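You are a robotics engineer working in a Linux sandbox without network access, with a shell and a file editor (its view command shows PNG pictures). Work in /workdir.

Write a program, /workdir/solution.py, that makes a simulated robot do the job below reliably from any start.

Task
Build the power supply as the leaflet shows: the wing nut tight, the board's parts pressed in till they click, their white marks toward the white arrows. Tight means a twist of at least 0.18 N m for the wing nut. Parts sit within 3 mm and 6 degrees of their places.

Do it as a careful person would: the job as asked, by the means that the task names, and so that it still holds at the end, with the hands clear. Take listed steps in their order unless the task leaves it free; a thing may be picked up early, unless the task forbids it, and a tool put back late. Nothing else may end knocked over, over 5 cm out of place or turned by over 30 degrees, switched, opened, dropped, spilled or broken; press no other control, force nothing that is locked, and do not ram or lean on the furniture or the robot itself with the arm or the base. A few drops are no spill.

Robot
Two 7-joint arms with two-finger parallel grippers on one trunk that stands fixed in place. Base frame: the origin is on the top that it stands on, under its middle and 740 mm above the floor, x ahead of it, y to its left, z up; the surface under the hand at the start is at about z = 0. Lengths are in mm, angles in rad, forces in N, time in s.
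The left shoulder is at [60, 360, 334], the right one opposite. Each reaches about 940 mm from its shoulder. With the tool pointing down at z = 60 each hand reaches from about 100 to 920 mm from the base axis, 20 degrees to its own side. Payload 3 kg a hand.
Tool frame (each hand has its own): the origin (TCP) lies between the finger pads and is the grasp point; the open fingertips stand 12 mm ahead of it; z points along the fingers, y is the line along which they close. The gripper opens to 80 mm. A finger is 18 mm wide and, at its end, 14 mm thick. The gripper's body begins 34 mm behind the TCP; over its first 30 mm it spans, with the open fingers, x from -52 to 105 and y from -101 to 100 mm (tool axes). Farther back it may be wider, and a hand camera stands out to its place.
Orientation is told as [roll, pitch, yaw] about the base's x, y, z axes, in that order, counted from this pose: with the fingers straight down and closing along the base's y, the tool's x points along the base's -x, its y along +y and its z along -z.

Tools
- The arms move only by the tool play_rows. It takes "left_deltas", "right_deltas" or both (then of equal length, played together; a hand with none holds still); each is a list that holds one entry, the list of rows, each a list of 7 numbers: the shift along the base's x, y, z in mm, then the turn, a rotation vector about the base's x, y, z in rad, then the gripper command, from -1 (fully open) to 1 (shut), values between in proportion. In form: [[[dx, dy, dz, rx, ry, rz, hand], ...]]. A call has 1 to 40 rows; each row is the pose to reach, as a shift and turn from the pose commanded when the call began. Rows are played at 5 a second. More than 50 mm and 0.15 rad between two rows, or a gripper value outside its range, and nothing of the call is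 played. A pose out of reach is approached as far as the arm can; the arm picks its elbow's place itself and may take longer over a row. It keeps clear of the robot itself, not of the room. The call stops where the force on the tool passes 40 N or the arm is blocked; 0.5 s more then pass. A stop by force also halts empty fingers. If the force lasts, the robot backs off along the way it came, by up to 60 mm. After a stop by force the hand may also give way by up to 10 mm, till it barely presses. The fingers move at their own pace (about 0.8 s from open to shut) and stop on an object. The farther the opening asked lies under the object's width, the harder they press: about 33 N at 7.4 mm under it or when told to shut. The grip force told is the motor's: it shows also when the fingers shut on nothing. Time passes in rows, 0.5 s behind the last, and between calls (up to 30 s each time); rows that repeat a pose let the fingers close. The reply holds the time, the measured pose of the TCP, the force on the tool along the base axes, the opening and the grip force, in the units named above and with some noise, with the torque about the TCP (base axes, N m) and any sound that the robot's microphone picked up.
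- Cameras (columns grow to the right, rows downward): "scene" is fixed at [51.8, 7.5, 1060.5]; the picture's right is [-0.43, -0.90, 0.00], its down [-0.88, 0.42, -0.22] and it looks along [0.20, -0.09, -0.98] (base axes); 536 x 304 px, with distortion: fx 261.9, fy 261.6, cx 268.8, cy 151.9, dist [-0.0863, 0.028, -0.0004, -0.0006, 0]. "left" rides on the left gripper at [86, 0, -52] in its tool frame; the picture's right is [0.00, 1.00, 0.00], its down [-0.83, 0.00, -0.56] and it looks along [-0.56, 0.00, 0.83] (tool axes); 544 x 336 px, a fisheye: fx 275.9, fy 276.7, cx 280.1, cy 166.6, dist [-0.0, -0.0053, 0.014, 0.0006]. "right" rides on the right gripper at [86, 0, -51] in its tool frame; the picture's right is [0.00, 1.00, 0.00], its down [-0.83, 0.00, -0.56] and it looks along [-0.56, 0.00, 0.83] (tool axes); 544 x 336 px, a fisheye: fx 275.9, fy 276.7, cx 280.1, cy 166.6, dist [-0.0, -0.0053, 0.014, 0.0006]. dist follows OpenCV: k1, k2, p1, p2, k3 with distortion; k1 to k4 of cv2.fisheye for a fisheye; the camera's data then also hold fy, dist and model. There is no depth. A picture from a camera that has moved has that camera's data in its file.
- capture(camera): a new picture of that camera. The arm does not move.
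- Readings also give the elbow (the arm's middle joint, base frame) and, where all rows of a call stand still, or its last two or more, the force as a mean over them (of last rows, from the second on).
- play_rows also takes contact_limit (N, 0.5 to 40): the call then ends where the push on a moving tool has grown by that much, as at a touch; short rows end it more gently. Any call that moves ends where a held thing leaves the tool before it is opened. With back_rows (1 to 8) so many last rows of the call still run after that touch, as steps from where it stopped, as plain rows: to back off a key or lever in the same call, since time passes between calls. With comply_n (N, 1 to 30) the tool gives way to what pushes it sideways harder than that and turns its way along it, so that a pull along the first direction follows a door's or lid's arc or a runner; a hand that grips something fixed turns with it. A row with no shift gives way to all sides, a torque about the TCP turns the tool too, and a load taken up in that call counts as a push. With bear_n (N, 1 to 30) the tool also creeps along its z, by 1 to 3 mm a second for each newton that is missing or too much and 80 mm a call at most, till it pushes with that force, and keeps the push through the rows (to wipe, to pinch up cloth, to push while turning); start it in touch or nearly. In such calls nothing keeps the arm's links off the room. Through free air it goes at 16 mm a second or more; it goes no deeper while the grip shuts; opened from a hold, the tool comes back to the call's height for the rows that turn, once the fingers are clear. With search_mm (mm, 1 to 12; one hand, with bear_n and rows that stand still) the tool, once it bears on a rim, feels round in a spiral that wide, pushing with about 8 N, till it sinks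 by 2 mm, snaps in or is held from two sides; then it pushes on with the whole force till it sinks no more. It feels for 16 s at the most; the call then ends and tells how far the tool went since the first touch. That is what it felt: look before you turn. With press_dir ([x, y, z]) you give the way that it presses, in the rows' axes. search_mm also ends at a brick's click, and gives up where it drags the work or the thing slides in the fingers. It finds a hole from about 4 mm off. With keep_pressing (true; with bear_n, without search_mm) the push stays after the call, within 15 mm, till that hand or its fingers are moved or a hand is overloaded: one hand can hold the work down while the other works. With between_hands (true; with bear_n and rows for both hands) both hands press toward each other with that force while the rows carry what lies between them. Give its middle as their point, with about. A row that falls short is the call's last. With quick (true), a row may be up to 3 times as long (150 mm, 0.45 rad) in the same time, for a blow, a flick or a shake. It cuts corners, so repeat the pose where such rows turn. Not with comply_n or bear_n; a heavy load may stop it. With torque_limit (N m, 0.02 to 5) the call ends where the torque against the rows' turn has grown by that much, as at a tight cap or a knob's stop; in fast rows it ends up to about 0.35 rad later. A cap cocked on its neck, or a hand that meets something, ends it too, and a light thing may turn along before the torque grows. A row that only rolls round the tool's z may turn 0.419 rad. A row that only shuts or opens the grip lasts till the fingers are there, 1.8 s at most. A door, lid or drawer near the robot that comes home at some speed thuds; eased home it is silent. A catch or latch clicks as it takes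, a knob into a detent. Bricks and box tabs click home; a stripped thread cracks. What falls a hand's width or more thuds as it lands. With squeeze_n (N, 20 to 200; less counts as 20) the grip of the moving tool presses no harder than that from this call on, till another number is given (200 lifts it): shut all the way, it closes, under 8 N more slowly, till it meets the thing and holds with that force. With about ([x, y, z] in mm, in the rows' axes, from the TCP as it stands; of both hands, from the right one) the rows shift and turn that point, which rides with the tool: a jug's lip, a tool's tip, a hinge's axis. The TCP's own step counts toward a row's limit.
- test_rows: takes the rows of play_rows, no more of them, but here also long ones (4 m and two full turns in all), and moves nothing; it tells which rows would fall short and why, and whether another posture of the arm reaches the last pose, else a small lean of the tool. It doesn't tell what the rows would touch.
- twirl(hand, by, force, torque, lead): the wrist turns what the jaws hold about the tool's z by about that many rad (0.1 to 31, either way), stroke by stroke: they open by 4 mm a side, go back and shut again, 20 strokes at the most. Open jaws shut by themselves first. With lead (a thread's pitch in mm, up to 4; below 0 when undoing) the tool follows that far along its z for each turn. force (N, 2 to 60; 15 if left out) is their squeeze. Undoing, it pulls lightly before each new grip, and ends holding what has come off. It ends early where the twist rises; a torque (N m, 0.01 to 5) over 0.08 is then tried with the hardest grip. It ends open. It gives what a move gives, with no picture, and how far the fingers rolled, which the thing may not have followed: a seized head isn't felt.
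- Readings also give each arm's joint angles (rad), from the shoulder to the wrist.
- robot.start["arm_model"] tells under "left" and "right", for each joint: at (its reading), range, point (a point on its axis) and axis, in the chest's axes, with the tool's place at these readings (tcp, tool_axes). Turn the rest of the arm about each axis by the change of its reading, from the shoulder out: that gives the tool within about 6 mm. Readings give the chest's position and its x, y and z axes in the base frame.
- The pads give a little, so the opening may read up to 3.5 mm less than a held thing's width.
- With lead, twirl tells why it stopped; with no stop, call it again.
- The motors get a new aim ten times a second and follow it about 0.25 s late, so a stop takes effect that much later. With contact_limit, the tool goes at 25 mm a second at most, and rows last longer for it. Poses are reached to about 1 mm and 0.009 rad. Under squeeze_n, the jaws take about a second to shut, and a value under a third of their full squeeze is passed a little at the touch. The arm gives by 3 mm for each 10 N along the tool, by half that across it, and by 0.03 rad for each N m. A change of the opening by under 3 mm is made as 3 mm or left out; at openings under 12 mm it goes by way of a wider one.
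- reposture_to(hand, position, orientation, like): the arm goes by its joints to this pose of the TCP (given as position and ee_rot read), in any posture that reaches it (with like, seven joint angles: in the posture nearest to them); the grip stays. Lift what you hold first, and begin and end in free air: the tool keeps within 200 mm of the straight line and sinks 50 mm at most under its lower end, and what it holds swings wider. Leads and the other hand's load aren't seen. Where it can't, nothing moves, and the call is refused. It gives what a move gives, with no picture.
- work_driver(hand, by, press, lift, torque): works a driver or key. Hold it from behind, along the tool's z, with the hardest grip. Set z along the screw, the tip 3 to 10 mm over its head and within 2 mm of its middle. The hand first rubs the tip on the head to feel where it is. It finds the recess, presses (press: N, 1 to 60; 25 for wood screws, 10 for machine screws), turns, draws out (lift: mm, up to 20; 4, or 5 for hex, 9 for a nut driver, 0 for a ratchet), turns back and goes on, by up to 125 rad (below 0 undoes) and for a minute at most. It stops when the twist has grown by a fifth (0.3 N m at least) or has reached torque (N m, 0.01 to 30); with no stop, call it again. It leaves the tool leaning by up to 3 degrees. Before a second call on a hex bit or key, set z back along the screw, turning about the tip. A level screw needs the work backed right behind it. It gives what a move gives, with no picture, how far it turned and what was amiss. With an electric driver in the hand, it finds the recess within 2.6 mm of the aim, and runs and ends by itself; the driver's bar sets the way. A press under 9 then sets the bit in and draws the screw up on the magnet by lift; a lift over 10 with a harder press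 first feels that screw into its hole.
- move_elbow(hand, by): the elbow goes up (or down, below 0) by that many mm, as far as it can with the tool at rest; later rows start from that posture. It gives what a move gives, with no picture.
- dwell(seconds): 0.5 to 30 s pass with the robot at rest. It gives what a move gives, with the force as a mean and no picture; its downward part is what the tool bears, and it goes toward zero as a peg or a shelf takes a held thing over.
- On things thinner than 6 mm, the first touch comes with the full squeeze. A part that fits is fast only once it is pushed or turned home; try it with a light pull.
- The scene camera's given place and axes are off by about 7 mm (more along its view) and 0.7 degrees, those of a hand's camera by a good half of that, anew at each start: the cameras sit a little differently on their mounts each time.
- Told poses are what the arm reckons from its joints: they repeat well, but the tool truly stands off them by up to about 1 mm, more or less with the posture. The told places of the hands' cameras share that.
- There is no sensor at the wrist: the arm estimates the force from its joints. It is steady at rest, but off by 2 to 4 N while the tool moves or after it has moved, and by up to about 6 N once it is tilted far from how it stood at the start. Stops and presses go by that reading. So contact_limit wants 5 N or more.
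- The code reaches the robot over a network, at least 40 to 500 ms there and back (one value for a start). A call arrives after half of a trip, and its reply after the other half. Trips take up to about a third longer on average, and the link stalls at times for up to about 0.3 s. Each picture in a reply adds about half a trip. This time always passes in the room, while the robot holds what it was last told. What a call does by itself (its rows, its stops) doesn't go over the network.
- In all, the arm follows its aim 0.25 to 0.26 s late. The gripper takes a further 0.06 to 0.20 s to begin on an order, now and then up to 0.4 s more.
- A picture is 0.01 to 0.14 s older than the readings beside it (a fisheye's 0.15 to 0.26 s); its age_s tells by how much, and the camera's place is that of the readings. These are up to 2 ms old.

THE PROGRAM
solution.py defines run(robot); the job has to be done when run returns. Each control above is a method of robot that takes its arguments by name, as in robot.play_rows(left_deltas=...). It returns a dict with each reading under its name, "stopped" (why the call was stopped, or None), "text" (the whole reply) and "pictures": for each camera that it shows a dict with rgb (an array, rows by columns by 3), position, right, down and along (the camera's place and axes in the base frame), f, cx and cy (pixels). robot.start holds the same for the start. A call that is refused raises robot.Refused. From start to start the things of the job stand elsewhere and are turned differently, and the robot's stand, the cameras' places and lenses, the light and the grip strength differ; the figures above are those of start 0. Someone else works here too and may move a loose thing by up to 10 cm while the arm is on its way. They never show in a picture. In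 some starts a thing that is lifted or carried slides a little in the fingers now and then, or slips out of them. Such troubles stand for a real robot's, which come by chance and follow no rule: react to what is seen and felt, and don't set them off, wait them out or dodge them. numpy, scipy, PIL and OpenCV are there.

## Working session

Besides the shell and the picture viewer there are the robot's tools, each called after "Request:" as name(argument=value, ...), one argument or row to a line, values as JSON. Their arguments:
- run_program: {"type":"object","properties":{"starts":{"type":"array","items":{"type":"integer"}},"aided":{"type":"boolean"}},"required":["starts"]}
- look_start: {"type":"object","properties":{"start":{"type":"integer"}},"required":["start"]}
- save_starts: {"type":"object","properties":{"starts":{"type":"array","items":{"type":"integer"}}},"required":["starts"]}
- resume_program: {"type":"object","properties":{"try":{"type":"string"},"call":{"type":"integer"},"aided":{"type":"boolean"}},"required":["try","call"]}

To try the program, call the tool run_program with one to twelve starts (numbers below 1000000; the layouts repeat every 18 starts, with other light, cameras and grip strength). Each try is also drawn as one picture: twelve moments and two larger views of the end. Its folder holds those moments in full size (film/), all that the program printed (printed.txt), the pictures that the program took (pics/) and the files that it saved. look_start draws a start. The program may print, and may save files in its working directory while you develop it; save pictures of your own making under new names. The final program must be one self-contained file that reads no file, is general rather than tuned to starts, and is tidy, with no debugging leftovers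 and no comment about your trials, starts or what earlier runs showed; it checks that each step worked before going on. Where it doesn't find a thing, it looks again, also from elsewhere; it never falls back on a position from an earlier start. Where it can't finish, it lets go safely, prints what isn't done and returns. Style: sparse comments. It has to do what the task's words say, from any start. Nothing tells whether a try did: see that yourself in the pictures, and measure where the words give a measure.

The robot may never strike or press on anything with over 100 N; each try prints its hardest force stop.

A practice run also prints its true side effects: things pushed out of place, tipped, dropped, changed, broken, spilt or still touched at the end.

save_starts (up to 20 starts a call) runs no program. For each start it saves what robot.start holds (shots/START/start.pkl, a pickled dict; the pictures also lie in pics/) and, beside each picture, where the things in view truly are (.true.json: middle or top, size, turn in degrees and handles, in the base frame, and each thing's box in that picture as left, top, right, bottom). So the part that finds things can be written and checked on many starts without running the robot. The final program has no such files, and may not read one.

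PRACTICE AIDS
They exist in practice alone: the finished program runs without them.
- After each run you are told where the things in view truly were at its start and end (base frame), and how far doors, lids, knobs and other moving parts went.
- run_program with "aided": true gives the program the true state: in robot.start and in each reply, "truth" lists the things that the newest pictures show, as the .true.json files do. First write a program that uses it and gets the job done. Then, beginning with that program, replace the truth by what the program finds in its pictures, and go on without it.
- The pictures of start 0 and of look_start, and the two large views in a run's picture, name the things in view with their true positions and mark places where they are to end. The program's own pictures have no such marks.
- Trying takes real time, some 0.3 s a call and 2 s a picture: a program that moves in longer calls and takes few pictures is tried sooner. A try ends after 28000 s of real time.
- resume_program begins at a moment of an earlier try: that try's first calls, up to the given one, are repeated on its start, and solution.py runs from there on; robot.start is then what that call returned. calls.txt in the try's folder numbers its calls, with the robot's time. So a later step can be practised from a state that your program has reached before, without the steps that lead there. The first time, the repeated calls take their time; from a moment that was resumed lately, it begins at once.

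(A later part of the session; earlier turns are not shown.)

```bash
cd /workdir && cat src/60_bench.py src/70_looking.py
```

```text
# ---------------------------------------------------------------- what is known of the bench

@dataclass(eq=False)
class Part:
    name: str
    socket: str
    place: np.ndarray = None    # while it lies loose
    fitted: np.ndarray = None   # in the board's frame, once it is home
    missed: list = field(default_factory=list)      # the hands and tool poses with which a pick failed

    @property
    def kind(self):
        return KINDS[self.name]


@dataclass
class Load:
    part: Part
    held: np.ndarray            # the part in the tool's frame
    width: float
    alike: tuple                # the kind's, less those that have proved wrong
    doubtful: bool = False
    examined: int = 0
    misfits: int = 0

    def ball(self):
        return np.r_[self.held[:3, 3], np.linalg.norm(self.part.kind.bulk.corners, axis=1).max()]

    def grasp(self):
        return Grasp(inverse(self.held), self.width, 0, ())


def level_yaw(place):
    """The yaw about a part's axis at which the jaws close level."""
    return round(heading(place[2])) if abs(place[2, 2]) < 0.98 else 0


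def fits_round(kind, grasp):
    return hand_room(grasp.tool, grasp.width + 1.5, [(kind.bulk, np.eye(4))]) > 0.2


def skewed(part, lifts):
    """The lifts turned about the vertical, for a part that no hand gets square to."""
    found, upward = [], part.place[2, :3]
    for lift in {lift.way: lift for lift in lifts[::-1] if lean(part.place @ lift.tool @ DOWN) < 25}.values():
        for angle in (20, -20, 35, -35):
            tool = pose(lift.tool[:3, 3], Rotation.from_rotvec(upward * np.radians(angle)).as_matrix() @ lift.tool[:3, :3])
            for span in np.arange(lift.width, 60, 2):
                grasp = Grasp(tool, span, lift.cost + abs(angle) / 20, lift.way + (angle,), lift)
                if fits_round(part.kind, grasp):
                    found.append(grasp)
                    break
    return sorted(found, key=lambda grasp: grasp.cost)


def crowding(room):
    return (max(5 - room, 0) / 3.5) ** 2


def takeovers(lift, finals):
    """The final grasps that leave room for a hand in `lift`, as (cost, grasp), the best of each way."""
    found = {}
    for width in {final.width for final in finals}:
        group = [final for final in finals if final.width == width]
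        for final, room in zip(group, hands_apart(lift, group)):
            if room > 2 and final.cost + crowding(room) < found.get(final.way, [np.inf])[0]:
                found[final.way] = (final.cost + crowding(room), final)
    return sorted(found.values(), key=lambda option: option[0])


def set_on_side(kind, grasp, side):
    """The tool's pose, over the origin, that stands a part on that side as nearly as the hand allows, and the lean left."""
    upright = DOWN @ inverse(grasp.tool)
    turning = Rotation.align_vectors([-UP], [upright[:3, :3] @ side])[0].as_rotvec()
    for left in range(0, 91, 3):
        rest = twist(np.r_[0, 0, 0, turning - unit(turning) * min(np.radians(left), np.linalg.norm(turning))])
        tool = set_down(kind.shape, (0, 0), rest @ pose(axes=upright[:3, :3])) @ grasp.tool
        lowest = carry(tool, hand_points(grasp.width + 10))[:, 2].min()
        if lowest > -1:
            return shift(z=max(1 - lowest, 0)) @ tool, left
    return shift(z=1 - lowest) @ tool, 0


def wall_behind(board, leaflet):
    """The nearest that the wall can be: it is behind the leaflet, and the board stands well clear of it."""
    return shift(leaflet[0, 3] + np.clip(board[0, 3] + 398 - leaflet[0, 3], 200, 255))


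class Bench:
    """The places of the things, and the grasps that they leave room for."""

    def __init__(self):
        self.parts = [Part(*step) for step in STEPS]
        self.board = self.leaflet = self.holder = self.wall = None
        self.unsurveyed = True

    def things(self, but=None):
        if self.leaflet is None:
            return UNKNOWN_ROOM
        things = [(BOARD_BULK, self.board), (LEAFLET_BULK, self.leaflet), (WALL, self.wall)]
        things += [(HOLDER_BULK, self.holder)] * (self.holder is not None) + [(CLUTTER, np.eye(4))] * self.unsurveyed
        places = [(part, part.place if part.fitted is None else self.board @ part.fitted) for part in self.parts]
        return things + [(part.kind.bulk, place) for part, place in places if place is not None and part is not but]

    def homes(self, part, held, alike):
        """The poses in which the part is home with the hand above it."""
        middle = self.board @ shift(*SOCKETS[part.socket], part.kind.seated)
        homes = [middle @ turned for turned in alike if (turned @ inverse(held))[2, 2] < -0.97]
        if part.kind.round and homes:
            start = heading((homes[0] @ inverse(held))[:, 1])
            homes = [shift(*middle[:3, 3]) @ turn("z", yaw - start) @ pose(axes=homes[0][:3, :3]) for yaw in range(0, 360, 30)]
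        return homes

    def room_at_home(self, part, tool, width):
        """The hand's room on letting go, and its opening then. What goes over the stud may drop the last bit."""
        tool, things = shift(z=1.5 * (part.socket == "stud")) @ tool, self.things(part)
        room = hand_room(tool, width + 7, things)
        return (room, width + 7) if room > 2 or room < -1 else (min(hand_room(tool, width + 4, things), 2), width + 4)

    def finals(self, part, start, alike):
        """The grasps in which the part can be put home, their costs raised where it is crowded there."""
        kind, rooms, found = part.kind, {}, []

        def room_at(tool, width):
            key = (width, *np.round(tool[:3].ravel(), 2) + 0.0)
            if key not in rooms:
                rooms[key] = self.room_at_home(part, tool, width)[0]
            return rooms[key]

        for end_up in [UPRIGHT, INVERTED][:1 + any(turned[2, 2] < 0 for turned in alike)]:
            for grasp in grasps(kind, shift(z=kind.seated) @ end_up, (0, 180), 1, start):
                if grasp.cost < 5 and fits_round(kind, grasp) and (part.name != "nut" or grasp.way[0] == 0):
                    best = 0
                    for home in self.homes(part, inverse(grasp.tool), alike):
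                        best = best if best > 5 else max(best, room_at(home @ grasp.tool, grasp.width))
                    if best > 1.3:
                        found.append(Grasp(grasp.tool, grasp.width, grasp.cost + crowding(best), grasp.way))
        return sorted(found, key=lambda grasp: grasp.cost)

    def approach(self, part, grasp):
        """The cost and the opening with which the hand gets to a grasp of a loose part; None if it cannot."""
        tool, things = part.place @ grasp.tool, self.things(part) + FIXTURES
        if not fits_round(part.kind, grasp):
            return None
        options = []
        for play, cost in ((13, 0), (7, 0.5)):
            opening = grasp.width + play
            room = hand_room(tool, opening, things)
            if room > 1.5 and carry(tool, hand_points(opening))[:, 2].min() > 0.4:
                room = min(room, *(hand_room(tool @ shift(z=-back), opening, things) for back in (15, 40)))
                options += [(cost + crowding(room), opening)] if room > 1.5 else []
                if room > 4:
                    break
        return min(options, default=None)

    def clear_spots(self, part, arm, fitter):
        """Spots on the mat with much room round them and easy to reach, also for the arm that is to fit the part."""
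        spots = grid(np.arange(160, 561, 20.0), np.arange(-500, 501, 20.0), [10])
        room = np.min([shape.distance(place, spots + (0, 0, z)) for shape, place in self.things(part) + FIXTURES
                       for z in (-5, 60)], 0)
        awkward = 0.5 * np.maximum(spots[:, 0] + 220 - self.wall[0, 3], 0) + self.random.uniform(0, 8, len(spots))
        for each in (arm, fitter):
            away = np.linalg.norm(spots[:, :2] - each.shoulder[:2], axis=1)
            awkward += 0.4 * np.maximum(380 - away, 0) + 0.05 * np.maximum(away - 520, 0) + 0.4 * np.maximum(away - 680, 0)
        return spots[np.argsort(awkward - np.minimum(room, 110)), :2]


WALL = Shape(1e3).box(100, 0, 200, 3000, 0, 2000)
CLUTTER = Shape(1e3).box(300, 0, 700, 1400, 0, 60)
UNKNOWN_ROOM = [(Shape(1e3).box(700, 0, 600, 3000, 0, 275), np.eye(4)), (CLUTTER, np.eye(4)), (WALL, shift(680))]


# ---------------------------------------------------------------- looking

class Looking(Motion, Bench):
    """Keeps the knowledge of the bench up to date."""

    def __init__(self, robot):
        Motion.__init__(self, robot)
        Bench.__init__(self)

    def bulk(self):
        return self.things()

    def by_reach(self, spot):
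        return sorted(self.arms, key=lambda arm: -arm.side * spot[1])

    def look_from(self, arm, spot, yaw, tilt, distance):
        """A list with the view from there, empty if the arm cannot get there."""
        return [self.look(arm)] if self.reach(arm, [viewpoint(spot, yaw, tilt, distance)]) else []

    def overview(self, yaw):
        views = []
        for arm in self.arms:
            TAG[0] = "survey"
            if not arm.load:
                self.park(self.other(arm))
                for x, y in ((400, 90), (230, 100), (250, 420), (420, 400)):
                    views += self.look_from(arm, (x, y * arm.side, 0), yaw, 0, 420)
        return views

    def in_the_way(self, but):
        return [thing for thing in self.things(but) if thing[0] is not WALL]

    def find_fixtures(self, views):
        """Finds the board, the leaflet and the holder, and hides them in the views. False if they do not show."""
        masks = [(MAST_FOOT, np.eye(4)), (ARM_TRUNK, shift(60, 360)), (ARM_TRUNK, shift(60, -360))]
        for view in views:
            view.hiding = masks
        board = find_board(views)
        if board is None:
            return False
        if self.board is None or gap(self.board, board)[0] > 4 or gap(self.board, board)[1] > 1.5:
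            self.board = board
        masks.append((BOARD_BULK, self.board))
        masks += [(part.kind.bulk, self.board @ part.fitted) for part in self.parts if part.fitted is not None]
        leaflet = find_leaflet(views)
        if leaflet is None:
            return False
        masks.append((LEAFLET_SHADE, leaflet))
        if self.wall is None:
            self.wall = wall_behind(board, leaflet)
        self.leaflet, self.holder = leaflet, find_holder(views)
        masks += [(HOLDER_BULK, self.holder)] * (self.holder is not None)
        return True

    def survey(self):
        """Finds the things on the bench, and learns how the cameras sit on the hands."""
        for arm in self.arms:
            self.glide(arm, shift(z=max(0, 350 - arm.tool[2, 3])) @ arm.aim)
        views = []
        for yaw in SURVEY_YAWS:
            fresh = self.overview(yaw)
            for arm in self.arms:
                own = [view for view in fresh if view.hand == arm.hand]
                gains = white_balance(own) if own else 1.0
                arm.balance = arm.balance * gains
                for view in own:
                    view.rgb = (view.rgb * gains).astype(np.float32)
            views += fresh
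            if self.find_fixtures(views):
                break
        else:
            raise Trouble("the board and its leaflet are not found")
        for arm in self.arms[::-1]:
            self.calibrate(arm)
        for view in views:
            view.mount = self.arms[HANDS.index(view.hand)].mount
        self.take_stock(views)

    def calibrate(self, arm):
        views, middle = [], carry(self.board, (0, -40, PCB_TOP))
        TAG[0] = "calib"
        for yaw, tilt, distance in ((0, 34, 175), (85, 25, 175), (0, 0, 200), (-85, 25, 175), (-170 * arm.side, 25, 185),
                                    (50, 30, 195), (-50, 30, 195), (130, 20, 200), (-130, 20, 200), (180, 10, 220), (0, 20, 230)):
            fresh = self.look_from(arm, middle, yaw, tilt, distance)
            views += fresh
            if fresh and len(views) >= 5:
                count, board = fit_mount(views, self.board)
                if count >= 4:
                    arm.mount, self.board = views[0].mount, board
                    return
        raise Trouble("the board is not seen well enough")

    def take_stock(self, views):
        """Forgets the parts whose places are bare, and looks in the views for all that are missing."""
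        if not self.find_fixtures(views):
            return
        masks, carried = views[0].hiding, [arm.load.part for arm in self.arms if arm.load]
        loose = [part for part in self.parts if part.fitted is None and part not in carried]
        for part in loose:
            if part.name == "card" and self.holder is not None:
                part.place = self.card_in_holder(views)
            elif part.place is not None and evidence(best_views(views, part.place[:3, 3], 2), part.kind, part.place) < -0.3:
                debug("forgotten", part.name)
                part.place = None
        for doubtful in (False, True):
            masks += [(part.kind.bulk, part.place) for part in loose if part.place is not None]
            loose = [part for part in loose if part.place is None]
            for part, place in zip(loose, find_parts(views, [part.kind for part in loose], doubtful) if loose else []):
                part.place = place
        self.unsurveyed = False

    def card_in_holder(self, views):
        card, slot = KINDS["card"], self.holder @ CARD_SLOT
        near = best_views(views, carry(slot, (0, 0, 12)), 3)
        place = read_marks(near, card, slot)
        debug("card", evidence(near, card, place))
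        return place if self.unsurveyed or evidence(near, card, place) > 0.1 else None

    def search(self, part):
        """Looks over the whole bench again, until the part's place is known."""
        views = []
        for yaw in SURVEY_YAWS:
            views += self.overview(yaw)
            self.take_stock(views)
            if part.place is not None or any(arm.load for arm in self.arms):
                return
        raise Trouble("it is nowhere to be seen")

    def close_views(self, part):
        """Two near views of a part from different sides, one of them toward its top if it lies."""
        spot, axis, hiding = part.place[:3, 3], part.place[:3, 2], self.in_the_way(part)
        TAG[0] = "inspect " + part.name
        for arm in self.by_reach(spot):
            first = heading(-axis) if abs(axis[2]) < 0.7 and len(part.kind.spins) > 2 else heading(spot - arm.shoulder)
            first = heading(part.place[:3, 0]) + 30 if part.name == "card" else first
            views, yaws = [], []
            for tilt, distance in ((36, 160), (15, 200), (52, 200), (25, 260), (55, 270)):
                for yaw in first + np.array([0, 40, -40, 110, -110, 180, 75, -75, 145, -145]):
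                    if len(views) < 2 and all(np.cos(np.radians(yaw - old)) < 0.4 for old in yaws):
                        camera = (viewpoint(spot, yaw, tilt, distance) @ TOLD_MOUNT)[:3, 3]
                        hidden = cast([(shape, shift(*-camera) @ place) for shape, place in hiding],
                                      unit(spot - camera)[None])[0][0] < distance - 5
                        found = [] if hidden else self.look_from(arm, spot, yaw, tilt, distance)
                        views, yaws = views + found, yaws + [yaw] * len(found)
            for view in views:
                view.hiding = hiding
            if views:
                return arm, views
        raise Trouble("no hand gets a view of it")

    def inspect(self, part):
        """Measures where a part lies. Gives the arm that is over it."""
        arm, views = self.close_views(part)
        kind = part.kind
        if underside(kind.shape, part.place) > 5:
            place, share = refine(views, kind.shape, read_marks(views, kind, part.place),
                                  (2, 2, 1.5, 0.05, 0.05, 0.05), (8, 5, 3, 2))
        else:
            place, share = locate(views, kind, part.place[:3, 3], 9)
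            if share < 0.6:
                place, share = max((place, share), locate(views, kind, part.place[:3, 3], 27), key=lambda fit: fit[1])
        debug("inspect", part.name, len(views), share, evidence(views, kind, place), place[:3, 3], lean(place), truly(part, place))
        if share < 0.42 or evidence(views, kind, place) < -0.3:
            part.place = None
            raise Lost("it is not where it was")
        part.place = place
        return arm

    def sight(self, arm, view):
        """Brings the board's place up to date from a near view."""
        view.hiding = [thing for thing in self.in_the_way(None) if thing[0] is not BOARD_BULK]
        if arm.load:
            view.hiding.append((arm.load.part.kind.bulk, view.tool @ arm.load.held))
        board, share = refine([view], BOARD, self.board, (2, 2, 0.7, 0.002, 0.002, 0.02), (8, 5, 3, 2))
        debug("board", share, degs(inverse(self.board) @ board))
        if share < 0.4:
            raise Lost("the board is not where it was")
        self.board = board

    def check_load(self, arm):
        """Measures how the part sits in the jaws. Gives the view."""
        load, view = arm.load, self.look(arm)
        kind, place = load.part.kind, view.tool @ load.held
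        fitted, share = refine([view], kind.shape, place, (0.3, 0.2, 1.5, 0.01, 0.03, 0.003), (6, 3, 2), "other", view.tool)
        slid, slid_share = relocate_held([view], kind, place)
        apart = np.linalg.norm(slid[:3, 3] - fitted[:3, 3]) + np.degrees(np.arccos(min(slid[:3, 2] @ fitted[:3, 2], 1))) / 3
        load.doubtful = (slid_share > share + 0.1 + 0.1 * load.examined and apart > 2
                         or (share < 0.4 or abs(arm.opening - load.width + 1) > 4) and not load.examined)
        debug("load", arm.opening, share, slid_share, "DOUBT" * bool(load.doubtful), (inverse(view.tool) @ fitted - load.held)[:3, 3], gap(place, fitted)[1], (inverse(view.tool) @ slid - load.held)[:3, 3], gap(place, slid)[1], truly(load.part, fitted))
        if load.doubtful:
            raise Trouble("it has slid in the jaws")
        load.held = inverse(view.tool) @ fitted
        return view

    def examine(self, arm):
        """Shows the held part to the other hand's camera, and measures it in the views of both."""
        load, mate = arm.load, self.other(arm)
        TAG[0] = "examine " + load.part.name
        for x, yaw in ((330, -90), (330, -60), (280, -120), (330, 0)):
            if self.reach(arm, [shift(x, 40 * arm.side, 180) @ turn("z", yaw * arm.side) @ DOWN]):
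                break
        views = [self.look(arm)]
        place = views[0].tool @ load.held
        for aside, tilt, distance in ((0, 65, 180), (30, 60, 190), (-30, 60, 190), (0, 50, 240), (40, 75, 240), (-40, 75, 240)):
            if len(views) < 2:
                views += self.look_from(mate, place[:3, 3], heading(arm.tool[:, 0]) + aside, tilt, distance)
        for view in views[1:]:
            view.hiding = hand_shapes(arm.opening, arm.tool, PAD_SEEN)
        found, share = relocate_held(views, load.part.kind, place)
        found = read_marks(views, load.part.kind, found, MARK_MARGIN)
        debug("examine", len(views), share, degs(inverse(views[0].tool) @ found @ inverse(load.held))[3:], (inverse(views[0].tool) @ found - load.held)[:3, 3], truly(load.part, found))
        load.held, load.doubtful, load.examined = inverse(views[0].tool) @ found, False, load.examined + 1
        self.park(mate)


SURVEY_YAWS = (0, 50, -50)
MARK_MARGIN = 25
```

```bash
cd /workdir && cat src/75_handling.py src/80_fitting.py src/15_debug.py exp.py
```

```text
# ---------------------------------------------------------------- picking up and handing over

class Handling(Looking):
    """Gets parts into the grasps in which they can be fitted."""

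    def fetch(self, part):
        """Picks a part up: ready to be fitted if that can be done, else for a handover, else anyhow."""
        nearest = self.inspect(part)
        start = level_yaw(part.place)
        finals = self.finals(part, start, part.kind.alike)
        lifts = grasps(part.kind, part.place, range(-170, 181, 10), 52, start)
        for plan in (self.plan_fitting, self.plan_standing if part.name == "nut" else self.plan_handover,
                     self.plan_moving, self.plan_turning):
            for arm in (nearest, self.other(nearest)):
                choice = plan(arm, part, lifts, finals)
                if choice:
                    debug("plan", plan.__name__, arm.hand, choice[0].way, choice[0].tool[:3, 3], choice[0].cost, choice[1])
                    return self.pick(arm, part, *choice)
        raise Trouble("no hand gets at it")

    def plan_fitting(self, arm, part, lifts, finals):
        def fitting_cost(grasp):
            way = self.fitting_way(arm, Load(part, inverse(grasp.tool), grasp.width, part.kind.alike))
            return way[0] if way else np.inf

        return self.choose(arm, part, [final for final in finals if lean(part.place @ final.tool @ DOWN) < 35],
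                           lambda grasp: 0, fitting_cost)

    def plan_handover(self, arm, part, lifts, finals):
        def square(lift):
            return [final for final in finals if (final.way[1] - lift.way[1]) % 90 == 0]

        def handover_cost(lift):
            way = self.handover_way(arm, Load(part, inverse(lift.tool), lift.width, part.kind.alike), square(lift))
            return way[0] if way else np.inf

        return self.choose(arm, part, [lift for lift in lifts if abs(lift.tool[2, 1]) < 0.5],
                           lambda lift: min([cost for cost, _ in takeovers(lift, square(lift))], default=np.inf), handover_cost)

    def plan_standing(self, arm, part, lifts, finals):
        def tipping_cost(lift):
            left = set_on_side(part.kind, lift, -UP)[1]
            return (left / 12) ** 2 if left <= MOST_TIP else np.inf

        return self.choose(arm, part, [lift for lift in lifts if lift.tool[2, 2] < -0.3], tipping_cost)

    def plan_moving(self, arm, part, lifts, finals):
        return self.choose(arm, part, lifts, lambda lift: 0)

    def plan_turning(self, arm, part, lifts, finals):
        return self.choose(arm, part, skewed(part, lifts), lambda lift: 0)

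    def choose(self, arm, part, candidates, rough_cost, full_cost=lambda grasp: 0):
        """The best grasp that the arm gets into, with its opening and postures. The costs are those of what follows."""
        def postures(grasp):
            tool = part.place @ grasp.tool
            return (self.postures(arm, [tool @ shift(z=-75), tool])
                    or [(cost + 3, joints) for cost, joints in self.postures(arm, [tool @ shift(z=-40), tool])])

        options, reaching = {}, {}
        for grasp in candidates:
            bound = min([option[0] + 1.5 for option in options.values()] + [options.get(grasp.way, [MOST_COST])[0]])
            gaps = [gap(tool, part.place @ grasp.tool) for hand, tool in part.missed if hand == arm.hand]
            cost = grasp.cost + 3 * sum(distance < 15 and angle < 25 for distance, angle in gaps)
            if cost + reaching.get(grasp.way, 0) < bound:
                cost += rough_cost(grasp)
            way_in = cost + reaching.get(grasp.way, 0) < bound and self.approach(part, grasp)
            if way_in:
                if grasp.way not in reaching:
                    reaching[grasp.way] = min([cost for cost, _ in postures(grasp)], default=np.inf)
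                cost += way_in[0] + reaching[grasp.way]
                if cost < bound:
                    options[grasp.way] = (cost, grasp, way_in[1])
        choices = []
        for cost, grasp, opening in sorted(options.values(), key=lambda option: option[0])[:8]:
            ways = postures(grasp)
            following = full_cost(grasp) if ways else np.inf
            debug("choice", arm.hand, grasp.way, cost, following)
            if following < np.inf:
                choices.append((cost + following, grasp, opening, ways))
                if len(choices) == 3 or following < 3:
                    break
        return min(choices, key=lambda choice: choice[0])[1:] if choices else None

    def fitting_way(self, arm, load):
        """The cost, the home and the postures above it for a part that is held so; None if there is no way."""
        part, grasp, ways = load.part, inverse(load.held), []
        if part.name == "nut" and load.width != part.kind.pinches[0].width:
            return None
        homes = [(self.room_at_home(part, home @ grasp, load.width)[0], home) for home in self.homes(part, load.held, load.alike)]
        homes = [(crowding(room) + 0.2 * (1 + (home @ grasp)[0, 0]), home) for room, home in homes if room > 0.3]
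        for cost, home in sorted(homes, key=lambda option: option[0]):
            stations = [shift(z=part.kind.travel + 50) @ home @ grasp, home @ grasp]
            stations += [home @ turn("z", -yaw) @ grasp for yaw in (100, 200) if part.name == "nut"]
            postures = self.postures(arm, stations)
            if postures:
                ways.append((cost + postures[0][0], home, postures))
                if len(ways) == 3 or postures[0][0] < 1:
                    break
        return min(ways, key=lambda way: way[0], default=None)

    def handover_way(self, giver, load, finals):
        """The cost, the taker's grasp, and the giver's pose and postures for a handover; None if there is no way."""
        ways = []
        for cost, final in takeovers(load.grasp(), finals)[:6]:
            fitting = self.fitting_way(self.other(giver), Load(load.part, inverse(final.tool), final.width, load.alike))
            meeting = fitting and self.meeting(giver, load.grasp(), final)
            if meeting:
                ways.append((cost + fitting[0] + meeting[0], final, *meeting[1:]))
                if len(ways) == 2 or fitting[0] + meeting[0] < 3:
                    break
        return min(ways, key=lambda way: way[0], default=None)

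    def meeting(self, giver, lift, final):
        """Where the hands can meet: cost, the giver's pose and its postures; None if nowhere."""
        taker, (to_giver, to_taker) = self.other(giver), (-lift.tool[:3, 2], -final.tool[:3, 2])
        between = unit(to_giver - to_taker)
        upward = to_giver + to_taker + 0.2 * lift.tool[:3, 0] * (to_giver @ to_taker < -0.9)
        upward = unit(upward - between * (upward @ between))
        level = pose(axes=np.array([np.cross(between, upward) * giver.side, between * giver.side, upward]))
        found = []
        for x, z, roll, yaw in MEETINGS:
            place = shift(x, 0, z) @ turn("z", yaw) @ turn("y", roll) @ level
            giving = self.postures(giver, [place @ lift.tool @ shift(z=-back) for back in (0, 100)])
            taking = giving and self.postures(taker, [place @ final.tool @ shift(z=-back) for back in (115, 0)], giving[0][1])
            if taking:
                found.append((giving[0][0] + taking[0][0], place @ lift.tool, giving))
                if found[-1][0] < 2.2 or len(found) == 4:
                    break
        return min(found, key=lambda option: option[0], default=None)

    def close_in(self, arm, part, place, grasp, backs, spread, hiding):
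        """Moves the open hand onto a part in stages, looking at each, and shuts it. Gives what it then holds."""
        views, kind, tool = [], part.kind, place @ grasp.tool
        background = "mat" if place[2, 3] < 30 else "other"
        for back in backs + (None,):
            views.append(self.look(arm))
            views[-1].hiding = hiding
            fitted, share = refine(views[-2:], kind.shape, place, spread, (7, 4, 2), background)
            debug("close_in", back, share, evidence(views[-1:], kind, fitted), degs(inverse(place) @ fitted), truly(part, fitted))
            tool, place = fitted @ inverse(place) @ tool, read_marks(views, kind, fitted, MARK_MARGIN)
            gap(place, fitted)[1] > 0.01 and debug("marks", degs(inverse(fitted) @ place)[3:])
            if share < 0.35 or evidence(views[-1:], kind, place) < -1:
                raise Trouble("it has gone")
            if back:
                self.move(arm, tool @ shift(z=-back), 20)
            elif back == 0 and not self.glide(arm, tool, 5, contact_limit=9):
                debug("stopped", said(self), (inverse(arm.tool) @ tool)[:3, 3])
                if gap(arm.tool, tool)[0] > 2.5:
                    raise Trouble("the fingers did not get round it")
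                self.glide(arm, arm.tool @ shift(z=-0.8))
        opening, squared = arm.asked, grasp.squared or grasp
        self.jaws(arm, 0)
        astray = untwist(inverse(arm.tool) @ tool)
        debug("grip", arm.opening, grasp.width, degs(twist(astray)), self.reply[arm.hand + "_grip_force"])
        if not max(squared.width - 4.5, 0.4) < arm.opening < squared.width + 2:
            self.jaws(arm, opening)
            raise Trouble("the jaws did not close on it as they should")
        return twist(astray * CENTRED) @ inverse(squared.tool) @ grasp.tool @ inverse(tool) @ place

    def pick(self, arm, part, grasp, opening, postures):
        TAG[0] = "pick " + part.name
        part.missed.append((arm.hand, part.place @ grasp.tool))
        self.jaws(arm, opening)
        if not self.reach(arm, [arm.tool_at(postures[0][1])], postures):
            raise Trouble("the hand does not get above it")
        held = self.close_in(arm, part, part.place, grasp, (28, 0), (1.5, 1.5, 0.4, 0.01, 0.01, 0.03), self.in_the_way(part))
        arm.load, part.place = Load(part, held, (grasp.squared or grasp).width, part.kind.alike), None
        self.move(arm, shift(z=14) @ arm.aim, 7)
        self.glide(arm, shift(z=25) @ arm.aim @ shift(z=-45))
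        part.missed.pop()
        self.check_load(arm)

    def hand_over(self, giver):
        """Passes the part to the other hand, in a grasp in which it can be fitted. False if there is no way."""
        taker, load = self.other(giver), giver.load
        TAG[0] = "handover " + load.part.name
        closing, pointing = inverse(load.held)[:3, 1:3].T
        start = round(heading(closing if abs(closing[2]) < 0.5 else pointing))
        way = self.handover_way(giver, load, self.finals(load.part, start, load.alike))
        if not way:
            return False
        _, final, giving, postures = way
        debug("handover", way[0], final.way, final.tool[:3, 3], final.cost, giving[:3, 3])
        self.jaws(taker, final.width + HANDOVER_PLAY)
        if not self.reach(giver, [giving], postures):
            return False
        self.check_load(giver)
        place = giver.tool @ load.held
        if hands_apart(load.grasp(), [final])[0] < 1.2:
            raise Trouble("it has slid in the jaws")
        if not self.reach(taker, [place @ final.tool @ shift(z=-back) for back in (115, 0)]):
            raise Trouble("the hands cannot meet")
        self.move(taker, place @ final.tool @ shift(z=-65))
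        load.doubtful, load.misfits = True, load.misfits + 1
        held = self.close_in(taker, load.part, place, final, (25, 0), (1.2, 1.2, 1.2, 0.015, 0.015, 0.015),
                             hand_shapes(giver.opening, giver.tool, PAD_SEEN))
        debug("forces", giver.force, taker.force)
        giver.load, taker.load = None, Load(load.part, held, final.width, load.alike)
        self.jaws(giver, load.width + HANDOVER_PLAY)
        self.glide(giver, giver.aim @ shift(z=-30), 10)
        self.glide(giver, giver.aim @ shift(z=-70))
        self.park(giver)
        self.check_load(taker)
        return True

    def lay_down(self, arm):
        """Lays the part on a clear spot of the mat, on the side that points away from the hand; the nut upright."""
        load, part, grasp = arm.load, arm.load.part, arm.load.grasp()
        TAG[0] = "lay " + part.name
        pointing = grasp.tool[:3, 2]
        sides = np.vstack([np.eye(3), -np.eye(3)] + [unit(pointing * (1, 1, 0))] * (not part.kind.pinches[0].yaws))
        side = sides[np.argmax(sides @ pointing)]
        if part.name == "nut" and pointing[2] < -0.3 and set_on_side(part.kind, grasp, -UP)[1] <= MOST_TIP + 6:
            side = -UP
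        resting, opening = set_on_side(part.kind, grasp, side)[0], load.width + 10
        debug("lay", side, set_on_side(part.kind, grasp, side)[1])
        socket = self.board @ shift(*SOCKETS[part.socket], part.kind.seated + 5) @ DOWN
        fitter = arm if self.postures(arm, [socket @ shift(z=-part.kind.travel - 50), socket]) else self.other(arm)
        for spot in self.clear_spots(part, arm, fitter)[:60:2]:
            tools = [shift(*spot) @ turn("z", yaw) @ resting for yaw in range(0, 360, 45)]
            ways = [(self.postures(arm, [shift(z=80) @ tool, tool]), tool) for tool in tools
                    if hand_room(tool, opening, self.things(part) + FIXTURES) > 9]
            postures, tool = min(ways, key=lambda way: way[0][0][0] if way[0] else np.inf, default=([], None))
            if postures and self.reach(arm, [shift(z=80) @ tool], postures):
                self.glide(arm, shift(z=22) @ tool)
                self.glide(arm, shift(z=0.3) @ tool, 3, contact_limit=7)
                place = arm.tool @ load.held
                rest = Rotation.align_vectors([-UP], [place[:3, :3] @ side])[0].as_matrix() @ place[:3, :3]
                arm.load, part.place = None, set_down(part.kind.shape, place[:2, 3], pose(axes=rest))
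                self.jaws(arm, opening)
                self.glide(arm, arm.aim @ shift(z=-75))
                return
        raise Trouble("there is no clear spot to lay it on")


MOST_COST, MOST_TIP = 16, 27
CENTRED = (1, 0, 1, 0, 1, 0)    # the jaws centre and square what they close on
MEETINGS = [(x, z, roll, yaw) for yaw in (0, 30, -30) for x, z in ((330, 170), (390, 260), (260, 230)) for roll in (0, -35, 35)]


# ---------------------------------------------------------------- fitting

class Assembly(Handling):
    """Puts the parts in their places."""

    def install(self, part):
        reason, troubled = "it took too many steps", False
        for _ in range(MOST_STEPS):
            try:
                if troubled:
                    self.stand_back()
                troubled = False
                self.advance(part)
            except Trouble as trouble:
                debug("TROUBLE", part.name, trouble)
                reason, troubled = trouble, True
            if part.fitted is not None:
                return
        raise Failure(reason)

    def advance(self, part):
        """Takes the next step that brings the part nearer to its place."""
        arm = next((arm for arm in self.arms if arm.load), None)
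        if arm is None:
            return self.search(part) if part.place is None else self.fetch(part)
        if arm.load.doubtful:
            return self.examine(arm)
        if arm.load.misfits < 2 or part.name == "card":
            way = self.fitting_way(arm, arm.load)
            if way:
                return self.fit(arm, *way[1:])
            if part.name != "nut" and self.hand_over(arm):
                return None
        return self.lay_down(arm)

    def stand_back(self):
        """Draws the hands back from whatever they are near, an empty one first."""
        for arm in sorted(self.arms, key=lambda arm: arm.load is not None):
            if self.clearance(arm, arm.joints)[0] < 12:
                self.glide(arm, arm.aim @ shift(z=-70), 15)
            if not arm.load:
                self.park(arm)

    def fit(self, arm, home, postures):
        load, part, kind = arm.load, arm.load.part, arm.load.part.kind
        TAG[0] = "fit " + part.name
        in_board = inverse(self.board) @ home

        def goal(height):
            return self.board @ shift(z=height) @ in_board @ inverse(load.held)

        if not self.reach(arm, [goal(kind.travel + 50)], postures):
            load.misfits += 1
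            raise Trouble("the hand does not get above its socket")
        try:
            for height in (5, 3):
                self.sight(arm, self.check_load(arm))
                self.move(arm, goal(kind.travel + height))
        except Lost:
            self.stand_back()
            self.search(part)
            raise
        self.clicked = False
        seated = {"nut": self.screw, "seat": self.thread, "toroid": self.thread, "disc": self.thread}.get(part.name, self.press)
        if not seated(arm, goal):
            self.glide(arm, goal(kind.travel + 30), 10)
            raise Trouble("it did not go home")
        arm.load, part.fitted = None, in_board
        self.jaws(arm, self.room_at_home(part, goal(0), load.width)[1])
        self.glide(arm, shift(z=20) @ arm.aim, 10)
        self.glide(arm, shift(z=50) @ arm.aim)
        self.verify(arm, part)

    def height(self, arm):
        """How far the held part is above its place."""
        return (inverse(self.board) @ arm.tool @ arm.load.held)[2, 3] - arm.load.part.kind.seated

    def lower(self, arm, goal, depth):
        """Lowers the part to that height, feeling for the way in if it lands on a rim."""
        travel = arm.load.part.kind.travel
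        for _ in range(3):
            self.glide(arm, goal(depth), 2, contact_limit=8)
            debug("touch", self.height(arm), (inverse(goal(0)) @ arm.tool)[:2, 3], arm.force, said(self))
            if self.height(arm) < max(travel - 2.5, 0) and arm.load.part.socket != "stud" or self.height(arm) < depth + 4:
                break
            before = self.height(arm)
            self.play(arm, [arm.aim] * 4, bear_n=12 if arm.load.part.socket == "stud" else 20, search_mm=3, press_dir=[0, 0, -1])
            debug("search", self.height(arm), (inverse(goal(0)) @ arm.tool)[:2, 3], arm.force, said(self))
            self.relieve(arm)
            if self.height(arm) > before - 1.5 or self.clicked or self.height(arm) < depth + 4:
                break
            self.board = shift(*(arm.tool - goal(0))[:2, 3]) @ self.board

    def relieve(self, arm):
        """Takes back the push that stays in the arm's give after a press."""
        for _ in range(2):
            if arm.force[2] > 7:
                self.play(arm, [shift(z=0.3 * arm.force[2] - 0.5) @ arm.aim] * 3)
                debug("relieve", arm.force)
            arm.aim = arm.tool

    def thread(self, arm, goal):
        self.lower(arm, goal, -1.5)
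        return self.height(arm) < 3.5 or self.misfit(arm)

    def press(self, arm, goal):
        load = arm.load
        self.lower(arm, goal, -2)
        for _ in range(2):
            if self.height(arm) < load.part.kind.travel - 1.5 or self.clicked:
                self.play(arm, [arm.aim] * 10, bear_n=30, press_dir=[0, 0, -1])
                debug("press", self.height(arm), (inverse(goal(0)) @ arm.tool)[:2, 3], arm.force, arm.opening, said(self))
                self.relieve(arm)
            if self.clicked:
                return True
        depth = self.height(arm)
        if not self.glide(arm, shift(z=8) @ arm.aim, 1, contact_limit=10) and depth < 2.5:
            debug("fast", self.height(arm), arm.force)
            self.glide(arm, goal(depth), 1, contact_limit=10)
            return True
        if depth < 2.5 and any(turned[2, 2] < 0 for turned in load.alike):
            self.glide(arm, goal(load.part.kind.travel + 30), 5)
            if inverse(load.held)[2, 2] < 0:
                load.held = load.held @ INVERTED
            load.alike = HALF_TURNS
            raise Trouble("it is the wrong end up")
        return self.misfit(arm)

    def misfit(self, arm):
        arm.load.doubtful, arm.load.misfits = True, arm.load.misfits + 1
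        return False

    def screw(self, arm, goal):
        """Sets the nut on the stud and turns it by half turns, gripping it anew for each, until it is tight."""
        load = arm.load
        self.lower(arm, goal, 3)
        if not 3.5 < self.height(arm) < 8.3:
            return self.misfit(arm)
        start, height = arm.aim, self.height(arm)
        hub = pose(carry(self.board, (*SOCKETS["stud"], load.part.kind.seated + 6.5)),
                   (turn("z", heading(start[:, 0]) - 180) @ DOWN)[:3, :3])
        for stroke in range(MOST_STROKES):
            if self.tighten(arm, start):
                return True
            height = max(height - PITCH / 2, 0)
            start = shift(z=height) @ hub
            self.jaws(arm, 46)
            self.play(arm, [start @ turn("z", angle) for angle in (*np.linspace(180, 0, 9), 0)])
            self.jaws(arm, 0)
            debug("stroke", stroke, height, arm.opening)
            if arm.opening < load.width - 5:
                break
        held, arm.load = arm.opening > load.width - 5, None
        self.jaws(arm, 46)
        self.glide(arm, shift(z=60) @ arm.aim)
        raise Failure("it does not get tight") if held else Lost("it has fallen off the stud")

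    def tighten(self, arm, start):
        """Turns the nut by half a turn or until it is tight. The twist reads unsteadily, so a stop is checked."""
        def at(angle):
            return shift(z=-PITCH * angle / 360) @ start @ turn("z", angle)

        angle = 0
        while angle < 175:
            if not self.play(arm, [at(each) for each in (*np.arange(angle + 9, 180, 9), 180)], torque_limit=0.45):
                return False
            angle, twists = (heading((inverse(start) @ arm.tool)[:, 0]) + 90) % 360 - 90, []
            for _ in range(3):
                angle += 3
                self.play(arm, [at(angle)] * 3)
                twists.append(arm.moment[2])
            debug("twist", angle, twists, arm.opening, said(self))
            if np.mean(twists) > 0.42:
                return True
        return False

    def verify(self, arm, part):
        view, kind, place = self.look(arm), part.kind, self.board @ part.fitted
        self.sight(arm, view)
        view.hiding, place = self.in_the_way(part), self.board @ part.fitted
        found, share = refine([view], kind.shape, place, (1, 1, 2, 0.02, 0.02, 0.03), (6, 4, 2), "other")
        found = read_marks([view], kind, found, MARK_MARGIN)
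        debug("fitted", share, evidence([view], kind, found), degs(inverse(place) @ found), truly(part, place))


MOST_STEPS, MOST_STROKES, PITCH = 24, 34, 0.8
import pickle, time
np.set_printoptions(precision=2, suppress=True, linewidth=170)
LOG = []
TAG = [""]
np.set_printoptions(legacy="1.25")
DBG = open("dbg.txt", "w") if __name__ not in ("prod",) else None
def debug(*a):
    print("  .", *[round(float(x), 2) if isinstance(x, (float, np.floating)) else x for x in a], flush=True, file=DBG)
def record(view, picture, cell, shot):
    LOG.append(dict(tag=TAG[0], pic=picture, hand=view.hand, tool=view.tool, mount=view.mount, opening=view.opening, joints=cell.arms[HANDS.index(view.hand)].joints, told=cell.arms[HANDS.index(view.hand)].tool, truth=cell.reply.get("truth"), time=cell.reply["time"], balance=cell.arms[HANDS.index(view.hand)].balance, board=getattr(cell, "board", None), load=[a.load and (a.load.part.name, a.load.held) for a in cell.arms], tools=[(a.tool, a.opening) for a in cell.arms], parts=[(p.name, p.place, p.fitted) for p in cell.parts], fixed=(cell.leaflet, cell.holder)))
    TRUTH[:] = LOG[-1]["truth"] = shot.get("truth") or []
def save_log():
    pickle.dump(LOG, open("log.pkl", "wb"))
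TRUTH = []
def truly(part, place):
    name = {"toroid": "transformer"}.get(part.name, part.name)
    near = [(place[:3, 3] - t["centre"], t.get("yaw"), t.get("tilt")) for t in TRUTH if t["name"].split()[-1] == name]
    return min(near, key=lambda n: np.linalg.norm(n[0])) if near else None
def degs(frame):
    return untwist(frame) * [1, 1, 1, 57.3, 57.3, 57.3]
def said(cell):
    return [l[:150] for l in cell.reply["text"].splitlines() if not l.startswith(("left", "right", "time", "chest", "head", "truth"))][:4]
import traceback
def run(robot):
    t0=time.time(); c=Assembly(robot)
    try:
        c.survey(); debug('surveyed',time.time()-t0,c.reply['time'],[p.name for p in c.parts if p.place is None])
        for part in c.parts:
            debug('==',part.name,round(time.time()-t0),c.reply['time'])
            try: c.install(part)
            except Failure as e:
                print('FAILED',part.name,e); debug('FAILED',part.name,e)
                c.stand_back()
                for a in c.arms:
                    if a.load: c.lay_down(a)
    except Exception: print(traceback.format_exc())
    finally:
        save_log(); pickle.dump(state(c),open('state.pkl','wb'))
    print('end',time.time()-t0,c.reply['time'])
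def state(c):
    return dict(board=c.board,leaflet=c.leaflet,holder=c.holder,wall=c.wall,parts=[(p.place,p.fitted) for p in c.parts],arms=[(a.mount,a.balance,a.aim,a.asked,a.load and (c.parts.index(a.load.part),a.load.held,a.load.width)) for a in c.arms])
```

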